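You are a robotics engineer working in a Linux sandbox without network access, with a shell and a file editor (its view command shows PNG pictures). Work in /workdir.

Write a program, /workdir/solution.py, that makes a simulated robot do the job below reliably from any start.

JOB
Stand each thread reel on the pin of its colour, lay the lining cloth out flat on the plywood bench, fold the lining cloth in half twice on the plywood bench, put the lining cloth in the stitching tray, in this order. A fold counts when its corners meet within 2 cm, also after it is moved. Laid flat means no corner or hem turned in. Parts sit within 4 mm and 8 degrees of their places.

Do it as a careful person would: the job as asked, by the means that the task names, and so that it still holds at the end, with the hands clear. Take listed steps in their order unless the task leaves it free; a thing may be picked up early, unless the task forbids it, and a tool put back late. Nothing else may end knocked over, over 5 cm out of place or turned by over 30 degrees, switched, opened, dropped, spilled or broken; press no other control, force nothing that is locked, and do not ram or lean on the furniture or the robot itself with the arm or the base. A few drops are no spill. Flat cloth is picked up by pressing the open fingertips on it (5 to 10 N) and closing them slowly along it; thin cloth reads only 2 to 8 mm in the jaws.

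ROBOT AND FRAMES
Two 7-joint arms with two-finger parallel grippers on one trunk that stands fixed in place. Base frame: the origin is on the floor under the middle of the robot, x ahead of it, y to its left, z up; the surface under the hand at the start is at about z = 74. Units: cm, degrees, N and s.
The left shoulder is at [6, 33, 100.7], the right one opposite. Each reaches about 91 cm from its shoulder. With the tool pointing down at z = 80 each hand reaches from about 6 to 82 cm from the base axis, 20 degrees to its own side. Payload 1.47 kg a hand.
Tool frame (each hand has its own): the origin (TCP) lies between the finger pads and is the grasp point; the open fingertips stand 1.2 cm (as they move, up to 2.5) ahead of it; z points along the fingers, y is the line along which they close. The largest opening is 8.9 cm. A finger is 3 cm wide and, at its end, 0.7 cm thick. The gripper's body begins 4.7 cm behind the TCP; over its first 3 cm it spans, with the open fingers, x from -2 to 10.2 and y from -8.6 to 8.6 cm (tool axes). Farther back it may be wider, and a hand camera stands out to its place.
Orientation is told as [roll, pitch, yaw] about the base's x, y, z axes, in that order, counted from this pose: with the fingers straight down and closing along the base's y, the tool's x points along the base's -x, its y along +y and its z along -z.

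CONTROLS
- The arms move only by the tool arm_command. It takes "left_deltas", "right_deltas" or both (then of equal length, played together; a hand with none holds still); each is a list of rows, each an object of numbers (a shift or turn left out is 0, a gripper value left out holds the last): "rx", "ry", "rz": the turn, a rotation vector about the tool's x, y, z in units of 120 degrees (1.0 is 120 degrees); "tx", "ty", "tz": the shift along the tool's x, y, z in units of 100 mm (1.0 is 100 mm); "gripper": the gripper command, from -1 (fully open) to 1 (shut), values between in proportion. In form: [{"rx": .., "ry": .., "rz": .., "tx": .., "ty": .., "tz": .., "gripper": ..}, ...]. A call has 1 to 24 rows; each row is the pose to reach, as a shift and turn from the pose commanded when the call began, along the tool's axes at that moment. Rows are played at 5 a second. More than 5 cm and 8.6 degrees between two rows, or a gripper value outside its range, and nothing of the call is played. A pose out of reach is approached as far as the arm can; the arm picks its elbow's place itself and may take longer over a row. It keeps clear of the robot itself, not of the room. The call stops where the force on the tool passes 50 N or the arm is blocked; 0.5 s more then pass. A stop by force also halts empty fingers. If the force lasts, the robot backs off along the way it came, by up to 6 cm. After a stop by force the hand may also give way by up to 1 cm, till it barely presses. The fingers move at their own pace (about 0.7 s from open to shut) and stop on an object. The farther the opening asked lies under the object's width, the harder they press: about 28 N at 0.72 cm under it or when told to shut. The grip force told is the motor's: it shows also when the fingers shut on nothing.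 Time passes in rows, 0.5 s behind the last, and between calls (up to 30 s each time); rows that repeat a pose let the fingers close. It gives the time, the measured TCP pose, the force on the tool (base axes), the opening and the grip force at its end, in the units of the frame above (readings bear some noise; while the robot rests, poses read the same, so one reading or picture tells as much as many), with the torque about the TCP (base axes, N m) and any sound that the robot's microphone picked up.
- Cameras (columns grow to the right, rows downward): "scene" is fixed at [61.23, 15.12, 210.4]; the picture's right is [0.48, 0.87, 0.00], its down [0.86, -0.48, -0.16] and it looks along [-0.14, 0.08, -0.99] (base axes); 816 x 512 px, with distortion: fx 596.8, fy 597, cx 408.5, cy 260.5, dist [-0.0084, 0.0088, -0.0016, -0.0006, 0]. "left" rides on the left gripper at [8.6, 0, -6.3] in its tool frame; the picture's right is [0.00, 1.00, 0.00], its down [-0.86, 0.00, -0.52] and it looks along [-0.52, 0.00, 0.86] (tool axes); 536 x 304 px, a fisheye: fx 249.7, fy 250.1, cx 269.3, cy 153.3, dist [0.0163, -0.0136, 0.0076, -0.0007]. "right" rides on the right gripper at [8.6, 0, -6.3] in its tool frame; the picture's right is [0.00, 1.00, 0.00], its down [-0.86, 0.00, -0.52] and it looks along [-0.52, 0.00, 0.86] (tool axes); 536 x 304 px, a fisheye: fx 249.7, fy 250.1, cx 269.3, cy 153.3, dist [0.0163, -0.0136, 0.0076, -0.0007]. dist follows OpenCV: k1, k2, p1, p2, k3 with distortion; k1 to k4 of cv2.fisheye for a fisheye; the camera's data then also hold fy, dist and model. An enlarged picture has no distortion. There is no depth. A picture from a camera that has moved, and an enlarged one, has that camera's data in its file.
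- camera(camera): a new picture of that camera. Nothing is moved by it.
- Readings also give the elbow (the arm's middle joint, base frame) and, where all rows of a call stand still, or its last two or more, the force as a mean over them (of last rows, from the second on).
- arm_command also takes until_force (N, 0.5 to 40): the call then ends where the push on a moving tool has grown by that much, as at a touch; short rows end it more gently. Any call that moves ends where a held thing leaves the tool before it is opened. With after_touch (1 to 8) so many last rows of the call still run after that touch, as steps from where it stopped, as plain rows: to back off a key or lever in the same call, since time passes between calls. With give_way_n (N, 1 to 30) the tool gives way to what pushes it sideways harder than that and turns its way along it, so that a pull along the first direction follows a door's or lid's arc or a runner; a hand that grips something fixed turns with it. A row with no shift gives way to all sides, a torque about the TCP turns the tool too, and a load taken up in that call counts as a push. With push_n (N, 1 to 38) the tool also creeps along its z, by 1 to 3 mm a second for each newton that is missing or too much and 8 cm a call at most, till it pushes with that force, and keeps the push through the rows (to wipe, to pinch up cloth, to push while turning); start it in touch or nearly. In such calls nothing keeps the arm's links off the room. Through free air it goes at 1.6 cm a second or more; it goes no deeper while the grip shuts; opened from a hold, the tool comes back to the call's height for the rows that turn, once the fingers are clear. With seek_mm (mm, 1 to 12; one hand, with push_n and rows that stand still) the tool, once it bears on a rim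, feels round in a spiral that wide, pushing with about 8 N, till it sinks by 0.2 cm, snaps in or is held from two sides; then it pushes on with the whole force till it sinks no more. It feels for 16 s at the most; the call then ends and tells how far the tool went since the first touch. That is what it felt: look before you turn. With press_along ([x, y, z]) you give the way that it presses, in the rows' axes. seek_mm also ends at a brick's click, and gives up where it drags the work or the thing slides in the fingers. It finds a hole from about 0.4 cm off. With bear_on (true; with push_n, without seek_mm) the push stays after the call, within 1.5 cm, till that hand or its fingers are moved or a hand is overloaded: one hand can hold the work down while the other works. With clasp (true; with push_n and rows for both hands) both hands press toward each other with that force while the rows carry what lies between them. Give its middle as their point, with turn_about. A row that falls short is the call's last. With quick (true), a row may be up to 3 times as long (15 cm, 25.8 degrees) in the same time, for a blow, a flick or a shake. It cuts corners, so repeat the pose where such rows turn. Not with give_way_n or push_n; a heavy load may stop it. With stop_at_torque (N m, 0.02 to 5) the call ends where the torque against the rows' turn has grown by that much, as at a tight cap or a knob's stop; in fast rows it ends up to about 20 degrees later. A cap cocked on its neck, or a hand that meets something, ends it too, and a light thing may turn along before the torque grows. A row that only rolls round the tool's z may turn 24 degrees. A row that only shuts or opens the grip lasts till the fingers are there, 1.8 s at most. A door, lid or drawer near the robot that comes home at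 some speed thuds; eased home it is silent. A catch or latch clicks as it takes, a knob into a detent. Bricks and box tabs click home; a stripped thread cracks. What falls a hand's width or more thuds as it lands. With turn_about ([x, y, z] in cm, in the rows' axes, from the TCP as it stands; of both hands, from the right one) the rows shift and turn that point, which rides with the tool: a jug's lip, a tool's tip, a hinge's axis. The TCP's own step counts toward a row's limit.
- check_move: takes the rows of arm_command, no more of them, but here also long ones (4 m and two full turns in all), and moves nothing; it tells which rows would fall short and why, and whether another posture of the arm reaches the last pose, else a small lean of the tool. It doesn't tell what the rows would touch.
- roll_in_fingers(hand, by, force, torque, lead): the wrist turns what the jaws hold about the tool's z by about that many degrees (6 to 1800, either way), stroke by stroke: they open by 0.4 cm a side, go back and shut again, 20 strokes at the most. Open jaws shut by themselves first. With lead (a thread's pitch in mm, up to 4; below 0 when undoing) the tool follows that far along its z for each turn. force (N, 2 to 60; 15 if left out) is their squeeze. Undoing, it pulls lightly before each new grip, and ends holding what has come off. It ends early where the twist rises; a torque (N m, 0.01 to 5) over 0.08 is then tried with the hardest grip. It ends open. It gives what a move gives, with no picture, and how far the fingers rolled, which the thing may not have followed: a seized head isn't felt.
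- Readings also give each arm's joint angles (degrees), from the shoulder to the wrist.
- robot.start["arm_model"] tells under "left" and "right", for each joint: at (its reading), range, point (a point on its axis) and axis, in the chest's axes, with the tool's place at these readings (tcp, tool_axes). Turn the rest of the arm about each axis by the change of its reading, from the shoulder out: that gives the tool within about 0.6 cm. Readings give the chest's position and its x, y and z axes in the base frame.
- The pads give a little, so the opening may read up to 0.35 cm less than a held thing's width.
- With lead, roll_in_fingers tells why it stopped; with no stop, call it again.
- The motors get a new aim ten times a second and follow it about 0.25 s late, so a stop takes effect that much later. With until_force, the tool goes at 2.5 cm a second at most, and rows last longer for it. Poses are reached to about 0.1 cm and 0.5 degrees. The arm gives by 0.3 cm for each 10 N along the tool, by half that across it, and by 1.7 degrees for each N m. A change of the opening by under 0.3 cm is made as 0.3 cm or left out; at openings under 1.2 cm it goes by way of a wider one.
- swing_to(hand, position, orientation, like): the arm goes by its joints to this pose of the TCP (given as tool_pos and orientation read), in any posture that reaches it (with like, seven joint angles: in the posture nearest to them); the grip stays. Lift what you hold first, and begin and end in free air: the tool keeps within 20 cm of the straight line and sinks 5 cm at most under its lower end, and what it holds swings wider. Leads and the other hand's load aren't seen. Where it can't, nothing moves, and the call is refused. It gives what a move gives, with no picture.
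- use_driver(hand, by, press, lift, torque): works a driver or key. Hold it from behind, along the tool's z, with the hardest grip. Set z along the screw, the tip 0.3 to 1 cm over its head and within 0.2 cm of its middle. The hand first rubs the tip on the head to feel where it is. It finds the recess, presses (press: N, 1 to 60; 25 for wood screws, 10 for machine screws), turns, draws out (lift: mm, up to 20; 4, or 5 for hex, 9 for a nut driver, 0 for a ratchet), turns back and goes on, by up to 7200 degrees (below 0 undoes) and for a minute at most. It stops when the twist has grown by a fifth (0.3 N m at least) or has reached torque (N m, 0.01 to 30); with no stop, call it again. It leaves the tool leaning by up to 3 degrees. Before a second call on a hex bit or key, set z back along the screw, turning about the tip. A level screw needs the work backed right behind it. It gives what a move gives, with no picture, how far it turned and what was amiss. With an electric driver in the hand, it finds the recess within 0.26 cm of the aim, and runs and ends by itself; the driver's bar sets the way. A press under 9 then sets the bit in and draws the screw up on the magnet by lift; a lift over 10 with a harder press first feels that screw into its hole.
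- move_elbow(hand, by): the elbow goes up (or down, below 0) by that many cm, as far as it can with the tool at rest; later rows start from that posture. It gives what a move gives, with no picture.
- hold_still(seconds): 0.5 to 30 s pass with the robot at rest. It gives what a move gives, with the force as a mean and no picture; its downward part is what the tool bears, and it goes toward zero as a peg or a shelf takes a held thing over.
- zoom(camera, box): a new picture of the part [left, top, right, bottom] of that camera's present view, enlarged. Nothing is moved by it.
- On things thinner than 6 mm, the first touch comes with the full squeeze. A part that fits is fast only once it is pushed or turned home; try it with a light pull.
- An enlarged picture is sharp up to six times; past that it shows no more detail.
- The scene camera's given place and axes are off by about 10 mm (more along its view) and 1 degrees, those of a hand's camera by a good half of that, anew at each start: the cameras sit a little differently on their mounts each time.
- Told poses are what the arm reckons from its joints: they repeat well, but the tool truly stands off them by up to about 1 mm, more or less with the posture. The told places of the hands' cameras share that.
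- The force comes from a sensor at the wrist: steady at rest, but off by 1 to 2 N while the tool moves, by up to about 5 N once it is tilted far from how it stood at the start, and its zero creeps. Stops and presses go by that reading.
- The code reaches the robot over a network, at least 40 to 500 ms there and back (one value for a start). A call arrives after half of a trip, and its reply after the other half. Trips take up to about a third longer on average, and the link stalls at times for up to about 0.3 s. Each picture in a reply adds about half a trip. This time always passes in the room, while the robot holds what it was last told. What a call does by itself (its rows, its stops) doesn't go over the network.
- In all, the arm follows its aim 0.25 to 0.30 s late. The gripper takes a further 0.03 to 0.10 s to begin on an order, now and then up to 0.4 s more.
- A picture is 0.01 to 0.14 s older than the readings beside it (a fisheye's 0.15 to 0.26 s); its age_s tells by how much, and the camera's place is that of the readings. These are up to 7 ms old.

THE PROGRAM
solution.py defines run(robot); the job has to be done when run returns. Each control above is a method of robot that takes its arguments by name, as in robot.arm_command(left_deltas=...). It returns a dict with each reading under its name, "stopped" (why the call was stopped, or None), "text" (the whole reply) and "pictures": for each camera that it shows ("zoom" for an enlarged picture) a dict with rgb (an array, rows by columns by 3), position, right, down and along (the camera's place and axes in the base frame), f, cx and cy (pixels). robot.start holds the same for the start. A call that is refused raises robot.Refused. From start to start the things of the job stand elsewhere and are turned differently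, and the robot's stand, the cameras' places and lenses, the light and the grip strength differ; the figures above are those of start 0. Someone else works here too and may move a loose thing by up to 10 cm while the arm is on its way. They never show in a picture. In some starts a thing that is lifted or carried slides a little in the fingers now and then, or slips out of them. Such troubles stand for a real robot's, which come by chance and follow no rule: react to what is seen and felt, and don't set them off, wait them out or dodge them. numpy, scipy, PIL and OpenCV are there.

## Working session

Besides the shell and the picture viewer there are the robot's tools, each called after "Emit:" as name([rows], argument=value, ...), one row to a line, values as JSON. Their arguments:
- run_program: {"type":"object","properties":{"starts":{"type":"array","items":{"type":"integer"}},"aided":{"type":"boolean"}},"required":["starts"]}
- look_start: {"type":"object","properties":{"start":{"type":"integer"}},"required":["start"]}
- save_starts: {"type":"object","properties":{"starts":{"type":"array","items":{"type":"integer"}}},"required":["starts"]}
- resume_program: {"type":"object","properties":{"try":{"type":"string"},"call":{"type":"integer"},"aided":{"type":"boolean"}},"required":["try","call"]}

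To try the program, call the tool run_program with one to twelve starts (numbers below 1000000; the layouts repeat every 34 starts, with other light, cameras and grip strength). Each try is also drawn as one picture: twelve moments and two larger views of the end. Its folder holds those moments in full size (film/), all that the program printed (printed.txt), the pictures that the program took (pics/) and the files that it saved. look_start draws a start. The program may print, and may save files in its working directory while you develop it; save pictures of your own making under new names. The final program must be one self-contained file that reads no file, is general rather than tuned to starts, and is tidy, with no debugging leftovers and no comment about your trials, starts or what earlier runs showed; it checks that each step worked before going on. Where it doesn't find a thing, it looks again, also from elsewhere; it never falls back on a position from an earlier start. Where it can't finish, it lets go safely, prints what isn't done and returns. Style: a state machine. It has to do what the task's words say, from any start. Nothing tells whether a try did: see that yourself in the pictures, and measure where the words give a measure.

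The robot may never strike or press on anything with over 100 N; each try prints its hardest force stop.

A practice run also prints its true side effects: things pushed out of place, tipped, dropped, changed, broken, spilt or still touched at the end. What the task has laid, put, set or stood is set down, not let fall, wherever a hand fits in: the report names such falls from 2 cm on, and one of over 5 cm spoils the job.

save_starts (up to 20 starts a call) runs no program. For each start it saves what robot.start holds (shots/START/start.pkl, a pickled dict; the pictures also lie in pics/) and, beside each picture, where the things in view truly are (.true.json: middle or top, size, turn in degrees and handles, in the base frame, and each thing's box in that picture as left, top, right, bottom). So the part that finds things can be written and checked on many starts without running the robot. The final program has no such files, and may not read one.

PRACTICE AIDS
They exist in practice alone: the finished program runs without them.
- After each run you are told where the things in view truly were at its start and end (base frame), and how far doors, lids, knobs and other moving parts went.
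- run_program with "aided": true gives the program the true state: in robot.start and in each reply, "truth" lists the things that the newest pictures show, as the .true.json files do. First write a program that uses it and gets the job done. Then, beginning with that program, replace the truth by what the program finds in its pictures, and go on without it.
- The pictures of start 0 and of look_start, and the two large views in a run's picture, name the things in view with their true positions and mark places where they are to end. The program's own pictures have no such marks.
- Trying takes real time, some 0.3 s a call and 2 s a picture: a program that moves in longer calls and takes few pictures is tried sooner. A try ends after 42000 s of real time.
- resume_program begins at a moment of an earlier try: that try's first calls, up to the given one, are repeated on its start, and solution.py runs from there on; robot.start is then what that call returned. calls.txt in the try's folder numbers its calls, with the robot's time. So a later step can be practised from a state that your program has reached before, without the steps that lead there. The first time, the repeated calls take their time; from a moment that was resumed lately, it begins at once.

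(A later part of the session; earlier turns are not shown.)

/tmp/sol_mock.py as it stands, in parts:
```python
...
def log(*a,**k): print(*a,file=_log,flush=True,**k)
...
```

View /workdir/tmp/a.png

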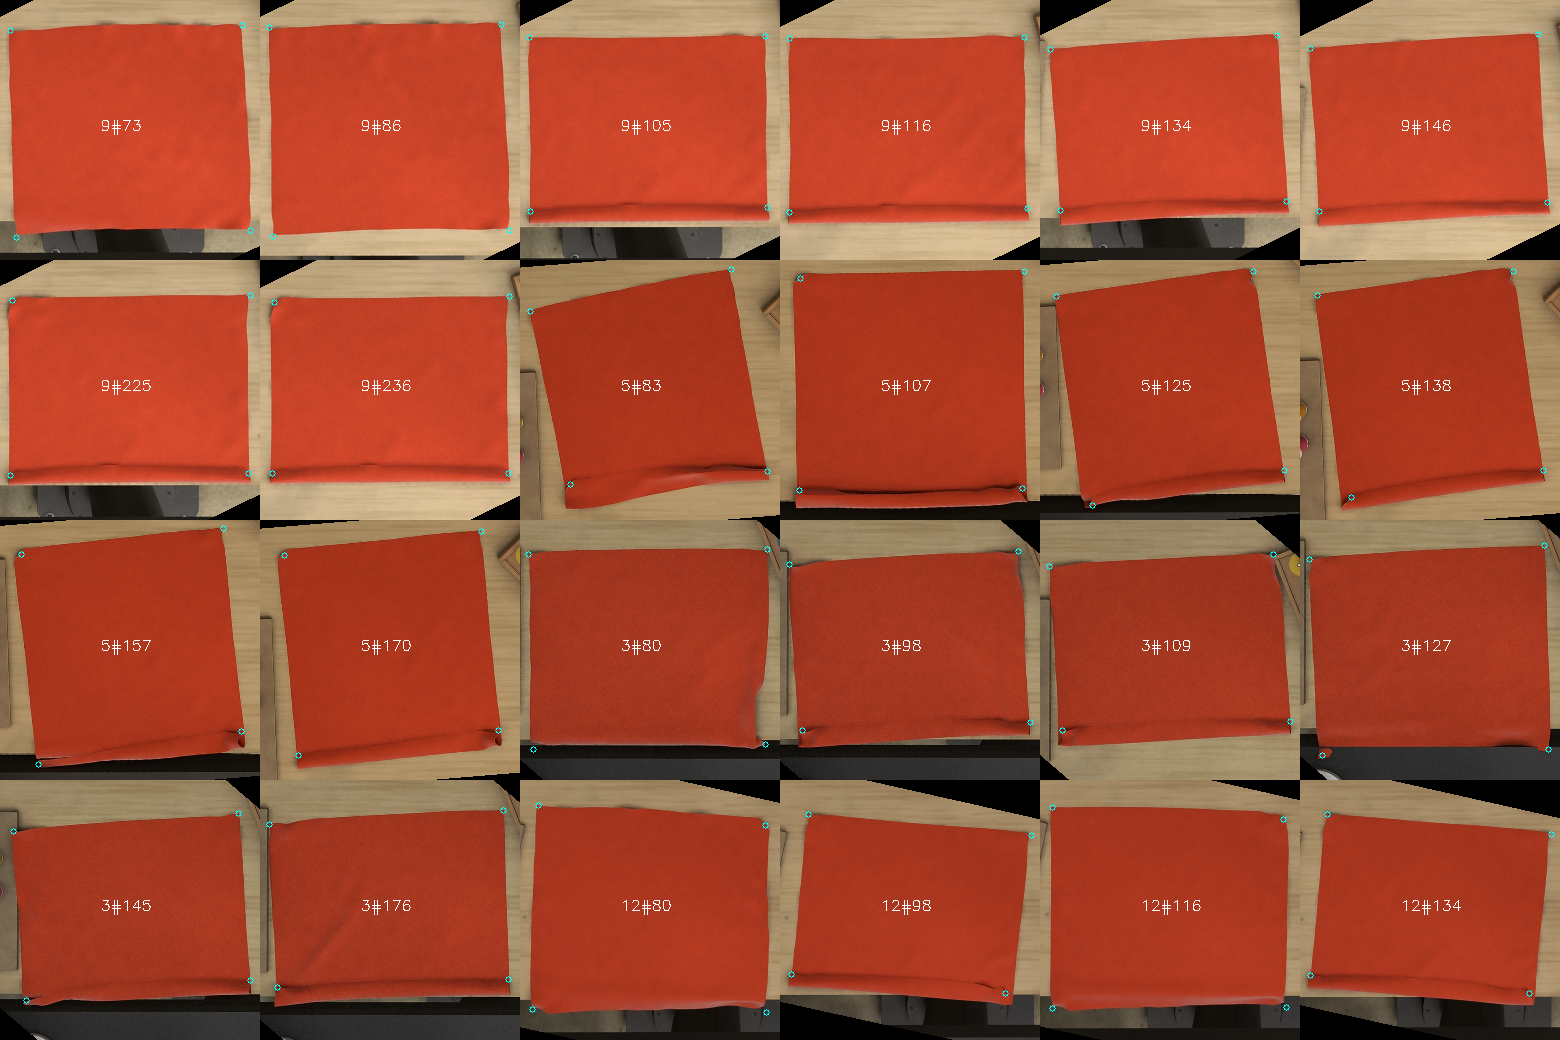

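```bash
cd /workdir; cat dev/lays.py; grep -n "def lift_routes" -A135 old/src_036/h_cloth.py | cut -c1-190 | sed -n '28,135p'
```

```text
import sys,re,glob,numpy as np
rows=[]
for run in sys.argv[1].split(','):
  for d in sorted(glob.glob(f'/workdir/runs/{run}_start*'),key=lambda d:int(d.split('start')[-1])):
    last=None;ev=[];kind=None;C=None;Pn=None;sw=None
    for l in open(d+'/log.txt'):
        if l.startswith('PARAM'): Pn=eval(l[6:].replace('np.float64','float'))
        if l.startswith('STATE lift'): kind='L'; ev=[]; sp=[]; P=Pn; sw=None; di=None
        if l.startswith('STATE fold') or l.startswith('STATE drag'): kind=None
        if l.startswith('  PINCH') and kind:
            ev.append(l.split('-> w')[1].strip()); m=re.search(r'spot \[(.*?)\] in (\S+)',l); sp.append((np.array(m[1].split(),float),float(m[2])))
        if l.startswith('  TRAIL') and kind:
            di=int(l.split()[4]); le=[round(-np.array(x.split(),float)@[np.cos(np.radians(di)),np.sin(np.radians(di))]) for x in re.findall(r' l\[(.*?)\]',l)]; di=f'd{di} l{le}'
        if l.startswith('SETBACK'): ev.append('!'+l[8:20])
        if l.startswith('  LOOK'):
            m=re.search(r'#(\d+) area (\d+) .*uneven (\S+) folds (\S+) stuck \d+ (.*)',l); cur=(int(m[2]),float(m[3]))
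            if kind=='L' and len(sp)==2 and C is not None:
                ks=[np.linalg.norm(C[:,:2]-p,axis=1).argmin() for p,_ in sp]; ds=[round(float(np.linalg.norm(C[k,:2]-p)),1) for k,(p,_) in zip(ks,sp)]
                L=np.linalg.norm(C[ks[0]]-C[ks[1]])
                if all(3.0<x<6.2 for x in ds) and L>33 and last[0]>1300:
                    rows.append((d.split('start')[-1]+'#'+m[1],last,cur,round(L),P,di,sw,ev))
            last=cur; kind=None; C=np.array(eval(m[5])[1]) if eval(m[5]) else None
keys=sys.argv[2].split(',')
rows.sort(key=lambda r:[r[4][k] for k in keys])
for r in rows: print(r[0].ljust(7),*r[1],'->',*r[2],'OK' if r[2][0]>=1580 and r[2][1]<=.9 else '  ',r[3],*[r[4][k] for k in keys],r[5],*r[7])
264-    def lift_choices(self):
265-        """Yields lists of ways to take the cloth, the best first: by two tips, or else by one."""
266-        cloth = self.cloth
267-        pairs = [pair for pair in itertools.combinations(cloth.tips, 2) if length(pair[0].point - pair[1].point) > 17]
268-        pairs.sort(key=lambda pair: -cloth.worth(*pair) * (P["near"] if max(tip.point[0] for tip in pair) < cloth.rim[:, 0].mean() else 1.0))
269-        stuck = self.tries["stuck"] % 4 if cloth.area < 0.8 * CLOTH_AREA else 0
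270-        for pair in pairs[stuck // 2:8] if stuck < 3 else []:
271-            yield [dict(zip(HANDS, pair)), dict(zip(HANDS, pair[::-1]))]
272-        for tip in sorted(cloth.tips, key=lambda tip: -tip.quality):
273-            yield [{hand: tip} for hand in HANDS]
274-
275-    def lift_cloth(self):
276-        """Takes the cloth by what look like the ends of an edge, holds it up and stretches it."""
277-        body = self.body
278-        hang = self.places_to_lay(CLOTH_SIDES[0])[0].place([24.0, 0.0])
279-        routes = next(filter(None, (cheapest(self.lift_routes(tips, hang) for tips in ways) for ways in self.lift_choices())), None)
280-        if not routes:
281-            raise Setback("no hand can take the lining cloth")
282-        if not self.take(routes):
283-            missed = {route.hand: route.note for route in routes if route.hand not in self.holding}
284-            body.move({hand: body.pose(hand).raised(4.0) for hand in missed})
285-            self.pinch({hand: (replace(pinch, spot=pinch.spot + 2.0 * unit(self.cloth.rim.mean(0) - pinch.spot)), turn)
286-                        for hand, (pinch, turn) in missed.items()})
287-        if len(self.holding) < len(routes):
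288-            raise Setback("the lining cloth is not in the fingers")
289-        body.move(*legs(routes, 2))
290-        for route in routes:
291-            body.raise_elbow(route.hand)
292-        if len(routes) == 2:
293-            spare = (np.hypot(*CLOTH_SIDES) - 6.0 - length(routes[0].keys[-1].tips - routes[1].keys[-1].tips)) / 2
294-            body.attempt({route.hand: route.keys[-1].shifted([0.0, SIDE[route.hand] * spare]) for route in routes}, until_force=2.5)
295-        return self.lay_cloth
296-
297-    def lay_routes(self, frame, width, away, drags):
298-        """Routes to trail the hanging cloth out in a frame, away from the robot or toward it."""
299-        hem = width + 2 * CORNER_INSET
300-        span = CLOTH_SIDES[int(hem < np.mean(CLOTH_SIDES))]
301-        back = frame.axes[0] * (-1 if away else 1)
302-        options = {}
303-        for hand in self.holding:
304-            arm, here = self.body.arm[hand], self.body.pose(hand)
305-            goal = frame.place([span - 3.0 if away else 3.0, SIDE[hand] * width / 2])
306-            options[hand] = []
307-            runs = trail(span - 2.3 + 4.0 * (hem < 32.0), *drags) + [(4.0, P["height"] + 1.5), (0.0, P["height"])]
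308-            for lean, aside in itertools.product((0, 14, -14, 28, -28, 42, -42, 56), (0, 20, -20)):
309-                turn = Pose(here.pos, here.heading + frame.yaw, tuple(lean * way(arm.outward(goal)) + aside * frame.axes[1]))
310-                options[hand].append((abs(lean) + abs(aside), [here, here, *self.trailing(hand, goal, back, turn, runs, 0.0, 6.0)]))
311-        return self.cloth_routes(options, onward=True)
312-
313-    def lay_cloth(self):
314-        """Lowers the hanging cloth while drawing it along, so that the side that was up stays up, and
315-        lets the held hem go just over the bench, where it can spring open."""
316-        body = self.body
317-        self.note_holds()
318-        if not self.holding:
319-            return self.recover_cloth
320-        for hand in set(HANDS) - set(self.holding):
321-            self.place.park(hand)
322-        held = length(body.pose("left").tips - body.pose("right").tips) - P["slack"] if len(self.holding) == 2 else 0.0
323-        frames = self.places_to_lay(np.clip(held + 2 * CORNER_INSET, *CLOTH_SIDES))
324-        widths = sorted({min(held, side + 1.0 - 2 * CORNER_INSET) for side in CLOTH_SIDES}, reverse=True)
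325-        behind = sum(way(bearing(pinch.sweep) + body.pose(hand).heading - turn.heading)[0] for hand, (pinch, turn) in self.holding.items())
326-        ways = [(frame, widths[0], False, (6.0, 3.0)) for more in (0.0, 1.0, 2.0) if held > 29.0 and (behind >= 0 or P["flip"])
327-                for frame in self.places_to_lay(np.clip(held + 2 * CORNER_INSET, *CLOTH_SIDES), [P["edge"] + more - 3.0], (-4, 0, 4))[:2]]
328-        ways += [(frame, width, away, drags) for width in widths for away in (behind < 0, behind >= 0) for frame in frames[:8]
329-                 for drags in ((6.0, 3.0), (4.0, 0.0))]
330-        ways += [(frame, widths[-1], False, (0.0, -6.0)) for frame in frames]
331-        routes = next(filter(None, (self.lay_routes(*how) for how in ways)), None)
332-        if not routes:
333-            raise Setback("there is no way to lay the lining cloth down")
334-        self.trail_down(routes, 16.0)
335-        self.holding = {}
336-        body.move({"open": {route.hand: 6.0 for route in routes}, "wait": 0.6})
337-        body.move(*legs(routes, -2))
338-        return self.look_at_cloth
339-
340-    def draw_back(self):
341-        """Presses on the far corners and slides the cloth back onto the bench: a hem that has hung free trails out flat."""
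342-        corners, sides = self.cloth.corners, self.cloth.sides
343-        k = int(np.argmax(side_middles(corners)[:, 0]))
344-        along = unit(corners[k - 3] - corners[k])
345-        outward = -across(along)
346-        span = CLOTH_SIDES[int(sides[k] < np.mean(CLOTH_SIDES))]
347-        slide = (self.place.corner[0] + 4.0 - (corners[[k, k - 3]] - span * outward)[:, 0].min()) * unit(outward + way(0.0))
348-
349-        def onward(pinch, turn):
350-            end = pinch.pose(turn, 0.0, BENCH_Z).shifted(slide)
351-            yield 0.0, [end, end.at_height(TRAVEL_Z)]
352-
353-        options = {}
354-        for hand, corner, inward in zip(HANDS, corners[[k - 3, k]], (-along, along)):
355-            spot = corner + 4.5 * inward - 3.0 * outward
356-            options[hand] = self.pinch_options(hand, [Pinch(spot, sweep, 0.0, 7.0) for sweep in (along, outward)], outward, onward)
357-        routes = self.cloth_routes(options)
358-        if not routes:
359-            return self.lift_cloth
360-        self.approach(routes)
361-        aims, heights = self.press({route.hand: route.note for route in routes}, dict.fromkeys(HANDS, 0.0))
362-        shares = np.linspace(0.0, 1.0, round(2 + length(slide) / 1.2))
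363-        self.body.check(self.body.play({hand: [(aim.shifted(at(share * slide, heights[hand] - BENCH_Z)), 0.0) for share in (*shares, 1.0)]
364-                                        for hand, aim in aims.items()}, aims))
365-        self.body.move(*legs(routes, -1))
366-        return self.look_at_cloth
367-
368-    # Folding it.
369-
370-    def places_for_strip(self, half, lie):
371-        """Yields costs, frames and trailing ways for the once folded cloth, whose fold has some bearing now.
```

```bash
cd /workdir; cat > dev/lays2.py <<'EOF'
import sys,re,glob,numpy as np
rows=[]
for run in sys.argv[1].split(','):
  for d in sorted(glob.glob(f'/workdir/runs/{run}_start*'),key=lambda d:int(d.split('start')[-1])):
    prev=None;cur=None;par=''
    for l in open(d+'/log.txt'):
        if l.startswith('PARAM'): par=l
        if l.startswith('STATE lift_cloth'): cur=dict(st=d.split('/')[-1].replace('_start',':'),before=prev,ins=[],looks=[],par=par); rows.append(cur)
        elif l.startswith('STATE fold') or l.startswith('STATE drag'): cur=None
        if l.startswith('  LOOK'):
            m=re.search(r'#(\d+) area (\d+) .*uneven (\S+) folds (\S+)',l); prev=int(m[2])
            if cur: cur['looks'].append((int(m[1]),prev,float(m[3]),m[4]))
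        if not cur: continue
        if l.startswith('  PINCH'):
            m=re.search(r' in (\S+) ridge (\S+) open (\S+)',l); cur['ins'].append(int(m[1])); cur['op']=m[3]; cur['ridge']=m[2]
        if l.startswith('  TRAIL'):
            m=re.search(r'dir (\S+) run \S+ \w+ \[\s*(\S+)\s+\S+\s+(\S+?)\s*\]',l); cur['dir']=int(float(m[1])); cur['x']=float(m[2]); cur['z']=float(m[3])
        if l.startswith('  SWEEPS'): cur['sw']=l.split()[1:]
for r in rows:
    if r['before'] and r['before']>=int(sys.argv[2]) and r['looks'] and 'dir' in r:
        print(r['st'],r['before'],'in',r['ins'],r['op'],r['ridge'][0],'sw',r.get('sw',''),'dir',r['dir'],f"x{r['x']:.0f} z{r['z']:.1f}",'->',*[f'#{n} {a} u{u}'+(' FLAT' if f=='0' else '') for n,a,u,f in r['looks'][-1:]])
EOF
python dev/lays2.py 035 1280 | sed "s/'//g"; python dev/lays2.py 055 1280
```

```text
035:37 1493 in [-165, -172, -172] 5.0 F sw [-172, -172] dir 8 x76 z75.5 -> #82 1566 u1.2
035:37 1566 in [11, 12] 5.0 F sw [0, 0] dir 180 x21 z76.5 -> #112 1620 u0.4 FLAT
035:37 1620 in [5, 3] 6.0 F sw [0, 0] dir 180 x21 z76.5 -> #143 1553 u0.5
035:37 1553 in [4, 4] 5.0 F sw [0, 0] dir 180 x20 z76.5 -> #174 1560 u0.3
035:37 1560 in [5, 4] 5.0 F sw [0, 0] dir 180 x21 z75.8 -> #204 1627 u0.3 FLAT
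035:37 1587 in [-3, -3] 5.0 F sw [0, 0] dir 180 x21 z76.5 -> #368 1608 u0.8 FLAT
035:41 1494 in [174, 176] 5.5 F sw [176, 176] dir -4 x70 z76.5 -> #94 1604 u0.7 FLAT
035:41 1604 in [-5, -4] 6.0 F sw [-4, -4] dir 176 x18 z75.4 -> #122 1611 u0.7 FLAT
035:41 1611 in [-2, -40] 5.0 F sw [-4, -44] dir 176 x20 z75.4 -> #152 1610 u0.9 FLAT
035:41 1610 in [176, 178] 5.5 F sw [176, 176] dir -4 x70 z76.5 -> #170 1615 u0.5 FLAT
035:41 1615 in [-6, -12] 5.0 F sw [-4, -4] dir 176 x18 z75.8 -> #199 1623 u0.8 FLAT
035:41 1623 in [0, -47] 5.0 F sw [-4, -44] dir 176 x20 z76.5 -> #227 1612 u1.3
035:41 1612 in [173, 176] 5.5 F sw [180, -180] dir 0 x74 z77.3 -> #245 1605 u1.2
035:41 1605 in [142, 178] 5.0 F sw [136, 176] dir 176 x33 z77.0 -> #263 1418 u0.9
035:41 1418 in [171, -177] 5.5 F sw [176, 176] dir -4 x70 z76.5 -> #282 1599 u1.3
035:41 1599 in [2, -2] 5.0 F sw [-4, -4] dir 176 x18 z75.4 -> #313 1608 u1.4
035:41 1608 in [2, -41] 5.5 F sw [-4, -44] dir 176 x20 z76.5 -> #330 791 u4.5
035:41 1515 in [-1, -12] 5.5 F sw [-4, -4] dir 176 x18 z75.8 -> #394 1273 u0.9
035:42 1440 in [6, -4] 5.0 F sw [0, 0] dir 180 x24 z75.0 -> #121 1605 u0.5 FLAT
035:42 1605 in [0, 0] 6.0 F sw [0, 0] dir 180 x26 z75.0 -> #149 1609 u0.9
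035:42 1609 in [-2, 0] 6.0 F sw [0, 0] dir 180 x24 z76.5 -> #178 1603 u0.5 FLAT
035:42 1319 in [-59, -99] 5.5 F sw [40, 0] dir 180 x33 z76.7 -> #296 1541 u2.6
035:42 1541 in [175, -176] 6.0 F sw [-180, 180] dir 0 x70 z76.8 -> #315 1586 u1.8
035:42 1586 in [0, -4] 6.0 F sw [0, 0] dir 180 x24 z76.5 -> #345 1605 u0.7 FLAT
035:44 1535 in [-179, -178] 5.0 F sw [180, 180] dir 0 x68 z75.3 -> #79 1586 u0.5 FLAT
035:44 1586 in [2, -2] 5.0 F sw [0, 0] dir 180 x21 z76.5 -> #109 1546 u0.5
035:44 1546 in [4, -1] 6.0 F sw [0, 0] dir 180 x20 z76.5 -> #139 1550 u0.4
035:44 1550 in [2, 0] 5.0 F sw [0, 0] dir 180 x20 z76.5 -> #169 1623 u0.4 FLAT
035:44 1623 in [3, 0] 5.0 F sw [0, 0] dir 180 x21 z76.5 -> #199 1551 u0.3
035:44 1551 in [2, 0] 5.5 F sw [0, 0] dir 180 x21 z75.8 -> #229 1549 u0.4
035:44 1549 in [1, 0] 5.5 F sw [1, 0] dir -180 x20 z76.5 -> #259 1552 u0.3
035:44 1552 in [3, 2] 6.0 F sw [0, 0] dir 180 x21 z75.8 -> #289 1553 u0.3
035:44 1553 in [2, 2] 5.5 F sw [0, 0] dir 180 x20 z76.5 -> #319 1552 u0.4
035:44 1552 in [3, 2] 5.5 F sw [0, 0] dir 180 x20 z76.5 -> #349 1560 u0.3
035:44 1560 in [3, 0] 5.0 F sw [0, 0] dir 180 x21 z76.5 -> #379 1555 u0.3
035:44 1555 in [4, 0] 6.0 F sw [0, 0] dir 180 x21 z75.8 -> #409 1548 u0.3
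035:44 1548 in [3, -1] 5.0 F sw [0, 0] dir 180 x20 z76.5 -> #439 1553 u0.4
035:46 1432 in [167, -174] 5.0 F sw [-172, -172] dir 8 x72 z76.8 -> #82 1613 u0.4 FLAT
035:46 1613 in [7, 4] 6.0 F sw [4, 3] dir -176 x27 z76.5 -> #112 1624 u0.3 FLAT
035:46 1624 in [6, 7] 5.0 F sw [4, 4] dir -176 x27 z75.0 -> #142 1618 u0.4 FLAT
035:46 1618 in [2, 2] 5.0 F sw [4, 4] dir -176 x27 z75.0 -> #172 1621 u0.4 FLAT
035:46 1621 in [6, 2] 5.5 F sw [4, 4] dir -176 x27 z76.5 -> #201 1538 u0.7
035:46 1538 in [8, 4] 5.5 F sw [0, 0] dir 180 x24 z75.0 -> #230 1550 u0.4
035:46 1550 in [2, 0] 5.0 F sw [0, 0] dir 180 x24 z75.0 -> #259 1555 u0.3
035:46 1555 in [1, 0] 5.0 F sw [4, 4] dir -176 x27 z75.0 -> #289 1622 u0.2 FLAT
035:47 1495 in [3, 2] 5.5 F sw [0, 0] dir 180 x26 z75.0 -> #93 1563 u1.0
035:47 1563 in [3, -1] 5.5 F sw [0, 0] dir 180 x34 z76.5 -> #112 1579 u2.8
035:47 1579 in [-180, -178] 5.5 F sw [180, 180] dir 0 x70 z75.3 -> #131 534 u8.0
035:47 1412 in [1, -2] 5.5 F sw [0, 0] dir 180 x26 z75.0 -> #206 1417 u0.4
035:47 1417 in [-1, -2] 6.0 F sw [0, 0] dir -180 x24 z75.0 -> #236 1422 u0.3
035:47 1422 in [-2, 0] 5.5 F sw [0, 0] dir 180 x26 z75.0 -> #266 1406 u0.5
035:47 1406 in [-1, -3] 5.0 F sw [0, 0] dir 180 x24 z75.0 -> #296 1409 u0.4
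035:47 1409 in [0, -2] 5.0 F sw [0, 0] dir 180 x24 z75.0 -> #326 1403 u0.5
035:47 1403 in [-1, -2] 5.0 F sw [0, 0] dir 180 x26 z76.5 -> #356 1400 u0.6
035:47 1400 in [-2, 0] 5.0 F sw [0, 0] dir 180 x24 z75.0 -> #386 1406 u0.6
035:47 1406 in [-2, -3] 5.5 F sw [0, 0] dir 180 x26 z76.5 -> #416 1418 u0.8
035:47 1418 in [11, -2] 6.0 F sw [0, 0] dir 180 x24 z76.5 -> #446 1414 u0.7
035:54 1511 in [-178, -176] 5.5 F sw [180, -180] dir 0 x68 z76.5 -> #82 1608 u0.6 FLAT
035:54 1608 in [2, -1] 6.0 F sw [0, 0] dir 180 x26 z76.5 -> #111 1566 u0.4
035:54 1566 in [2, 0] 5.5 F sw [0, 0] dir 180 x24 z75.0 -> #140 1640 u0.3 FLAT
035:54 1640 in [2, 2] 6.0 F sw [0, 0] dir 180 x24 z75.0 -> #169 1635 u0.2 FLAT
035:54 1635 in [1, 2] 5.5 F sw [1, 0] dir 180 x26 z76.5 -> #199 1642 u0.2 FLAT
035:57 1426 in [-92, -130] 6.0 F sw [4, -36] dir -176 x21 z76.9 -> #91 1596 u0.6 FLAT
035:57 1596 in [98, 94] 5.5 F sw [4, 4] dir -176 x22 z75.4 -> #121 1608 u0.5 FLAT
035:57 1608 in [-174, -169] 6.0 F sw [-176, -176] dir 4 x75 z75.3 -> #141 1602 u1.8
035:57 1625 in [179, -176] 5.5 F sw [-176, -176] dir 4 x75 z76.8 -> #290 1544 u0.8
035:60 1596 in [6, 2] 5.0 F sw [0, 0] dir 180 x24 z76.5 -> #113 1629 u0.4 FLAT
035:60 1629 in [1, -2] 5.0 F sw [0, 0] dir 180 x26 z75.0 -> #144 1633 u0.5 FLAT
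035:60 1633 in [1, -1] 6.0 F sw [0, 0] dir 180 x26 z76.5 -> #175 1630 u0.4 FLAT
035:60 1630 in [-2, -1] 5.0 F sw [0, 0] dir 180 x26 z76.5 -> #206 1638 u0.3 FLAT
035:65 1602 in [1, -1] 5.5 F sw [0, 0] dir 180 x24 z76.9 -> #178 1624 u0.2 FLAT
035:65 1624 in [0, -42, -42] 5.0 F sw [0, -40] dir 180 x24 z76.9 -> #211 1618 u0.9 FLAT
035:65 1618 in [8, -41] 6.0 F sw [0, -40] dir 180 x26 z75.4 -> #240 1612 u0.8 FLAT
035:77 1530 in [5, -2] 5.0 F sw [0, 0] dir 180 x24 z75.4 -> #97 1602 u0.6 FLAT
035:77 1602 in [0, 0] 5.5 F sw [0, 0] dir 180 x26 z76.5 -> #126 1616 u0.6 FLAT
035:77 1616 in [0, 0] 5.5 F sw [0, 1] dir 180 x24 z76.9 -> #154 1617 u0.6 FLAT
035:77 1617 in [0, 4] 5.5 F sw [0, 0] dir 180 x24 z75.4 -> #182 1624 u0.7 FLAT
035:93 1346 in [-88, -92] 5.5 F sw [0, 0] dir 180 x21 z75.4 -> #81 1609 u0.6 FLAT
035:93 1609 in [2, 0] 6.0 F sw [0, 0] dir 180 x21 z75.4 -> #109 1624 u0.5 FLAT
035:93 1624 in [1, 2] 5.0 F sw [0, 0] dir 180 x21 z76.9 -> #138 1623 u0.5 FLAT
035:93 1623 in [0, 4] 6.0 F sw [0, 0] dir 180 x21 z75.4 -> #166 1621 u0.6 FLAT
055:1 1403 in [-86, -90] 5.5 F sw  dir 180 x20 z76.5 -> #95 1599 u0.6 FLAT
055:1 1415 in [-180, -168] 5.5 F sw  dir 180 x20 z76.5 -> #230 1308 u1.9
055:1 1308 in [-179, -179] 5.5 F sw  dir 180 x20 z76.5 -> #261 1271 u0.8
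055:2 1307 in [-104, -85] 5.5 F sw  dir 176 x25 z76.5 -> #97 1384 u1.0
055:2 1384 in [97, 98] 5.5 F sw  dir -176 x27 z76.5 -> #128 1477 u2.2
055:2 1477 in [180, -175] 5.5 F sw  dir -176 x27 z76.5 -> #160 1631 u0.7 FLAT
055:3 1344 in [-78, -80] 5.5 F sw  dir 180 x20 z76.5 -> #80 1489 u1.6
055:3 1489 in [175, -175] 5.5 F sw  dir 180 x20 z76.5 -> #109 1455 u0.9
055:3 1455 in [178, -172] 5.5 F sw  dir 180 x20 z76.5 -> #127 1581 u2.1
055:3 1581 in [-178, -173] 5.5 F sw  dir 180 x20 z76.5 -> #158 1471 u0.4
055:3 1471 in [-171, -175] 5.5 F sw  dir 180 x20 z76.5 -> #176 1464 u0.8
055:3 1464 in [180, -178] 5.5 F sw  dir 180 x20 z76.5 -> #194 1476 u0.5
055:3 1476 in [-180, -178] 5.5 F sw  dir 180 x20 z76.5 -> #212 1463 u1.0
055:3 1463 in [177, 180] 5.5 F sw  dir 180 x20 z76.5 -> #230 1453 u0.5
055:3 1453 in [97, 94] 5.5 F sw  dir -176 x22 z76.5 -> #250 1613 u0.8 FLAT
055:4 1546 in [147, -172] 5.5 F sw  dir -176 x27 z76.5 -> #97 1413 u0.8
055:4 1413 in [172, 180] 5.5 F sw  dir -176 x27 z76.5 -> #130 1612 u0.7 FLAT
055:4 1425 in [178, -174] 5.5 F sw  dir -176 x27 z76.5 -> #338 1337 u0.9
055:5 1409 in [-171, -165, -171] 5.5 F sw  dir -176 x22 z76.5 -> #107 1435 u1.0
055:5 1435 in [-180, -173] 5.5 F sw  dir -176 x22 z76.5 -> #138 1487 u0.7
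055:5 1487 in [-175, -172] 5.5 F sw  dir -176 x22 z76.5 -> #170 1494 u1.2
055:5 1494 in [-175, -161] 5.5 F sw  dir 180 x21 z76.5 -> #201 1485 u1.0
055:5 1485 in [-180, -175] 5.5 F sw  dir -176 x22 z76.5 -> #233 1407 u1.2
055:5 1407 in [99, 96] 5.5 F sw  dir -176 x22 z76.5 -> #264 1338 u2.3
055:5 1338 in [-41, -99] 5.5 F sw  dir -172 x36 z76.5 -> #284 1265 u1.9
055:6 1475 in [-1, -3] 5.5 F sw  dir 180 x21 z76.5 -> #284 1401 u8.8
055:6 1401 in [175, -168] 5.5 F sw  dir 180 x21 z76.5 -> #314 1526 u1.6
055:7 1500 in [-18, -25] 5.5 F sw  dir 180 x20 z76.9 -> #117 1615 u0.4 FLAT
055:7 1351 in [100, 93] 5.5 F sw  dir 180 x20 z76.9 -> #291 1287 u1.4
055:8 1500 in [95, 90] 5.5 F sw  dir 180 x26 z76.5 -> #129 1604 u0.5 FLAT
055:9 1579 in [-178, -177] 5.5 F sw  dir 180 x26 z76.5 -> #116 1449 u0.5
055:9 1449 in [176, -180] 5.5 F sw  dir 180 x26 z76.5 -> #146 1458 u0.4
055:9 1458 in [-88, -89] 5.5 F sw  dir 180 x26 z76.5 -> #177 1451 u1.3
055:9 1451 in [88, 105] 5.5 F sw  dir 180 x26 z76.9 -> #207 1451 u1.9
055:9 1451 in [180, -174] 5.5 F sw  dir 180 x26 z76.5 -> #236 1454 u0.9
055:9 1454 in [-178, 180] 5.5 F sw  dir 180 x26 z76.5 -> #266 1458 u0.6
055:9 1458 in [179, -177] 5.5 F sw  dir 180 x26 z76.5 -> #296 1462 u0.7
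055:9 1462 in [180, -177] 5.5 F sw  dir 180 x26 z76.5 -> #325 1464 u0.4
055:10 1592 in [-176, -176] 5.5 F sw  dir 180 x21 z76.5 -> #92 1484 u0.6
055:10 1417 in [-90, -92] 5.5 F sw  dir 180 x21 z76.9 -> #145 1616 u0.6 FLAT
055:11 1311 in [81, 95] 5.5 F sw  dir -176 x22 z76.5 -> #109 1427 u1.7
055:11 1427 in [157, -175] 5.5 F sw  dir -176 x22 z76.5 -> #141 1568 u4.7
055:11 1568 in [-175, -168] 5.5 F sw  dir -176 x22 z76.5 -> #160 1448 u1.8
055:11 1448 in [-177, -176] 5.5 F sw  dir 180 x20 z76.5 -> #179 1441 u0.7
055:11 1441 in [176, -36, -36] 5.5 F sw  dir -176 x22 z76.5 -> #203 797 u13.9
055:12 1517 in [152, 175] 5.5 F sw  dir 176 x25 z76.5 -> #98 1451 u0.5
055:12 1451 in [172, 178] 5.5 F sw  dir 176 x25 z76.5 -> #116 1551 u1.5
055:12 1551 in [170, 180] 5.5 F sw  dir 176 x25 z76.5 -> #134 1456 u0.5
055:12 1456 in [173, 178] 5.5 F sw  dir 176 x25 z76.5 -> #152 1556 u1.3
055:12 1556 in [179, 180] 5.5 F sw  dir 176 x25 z76.5 -> #170 459 u3.1
055:12 1499 in [95, 108] 5.5 F sw  dir 180 x26 z76.5 -> #259 1455 u0.7
```

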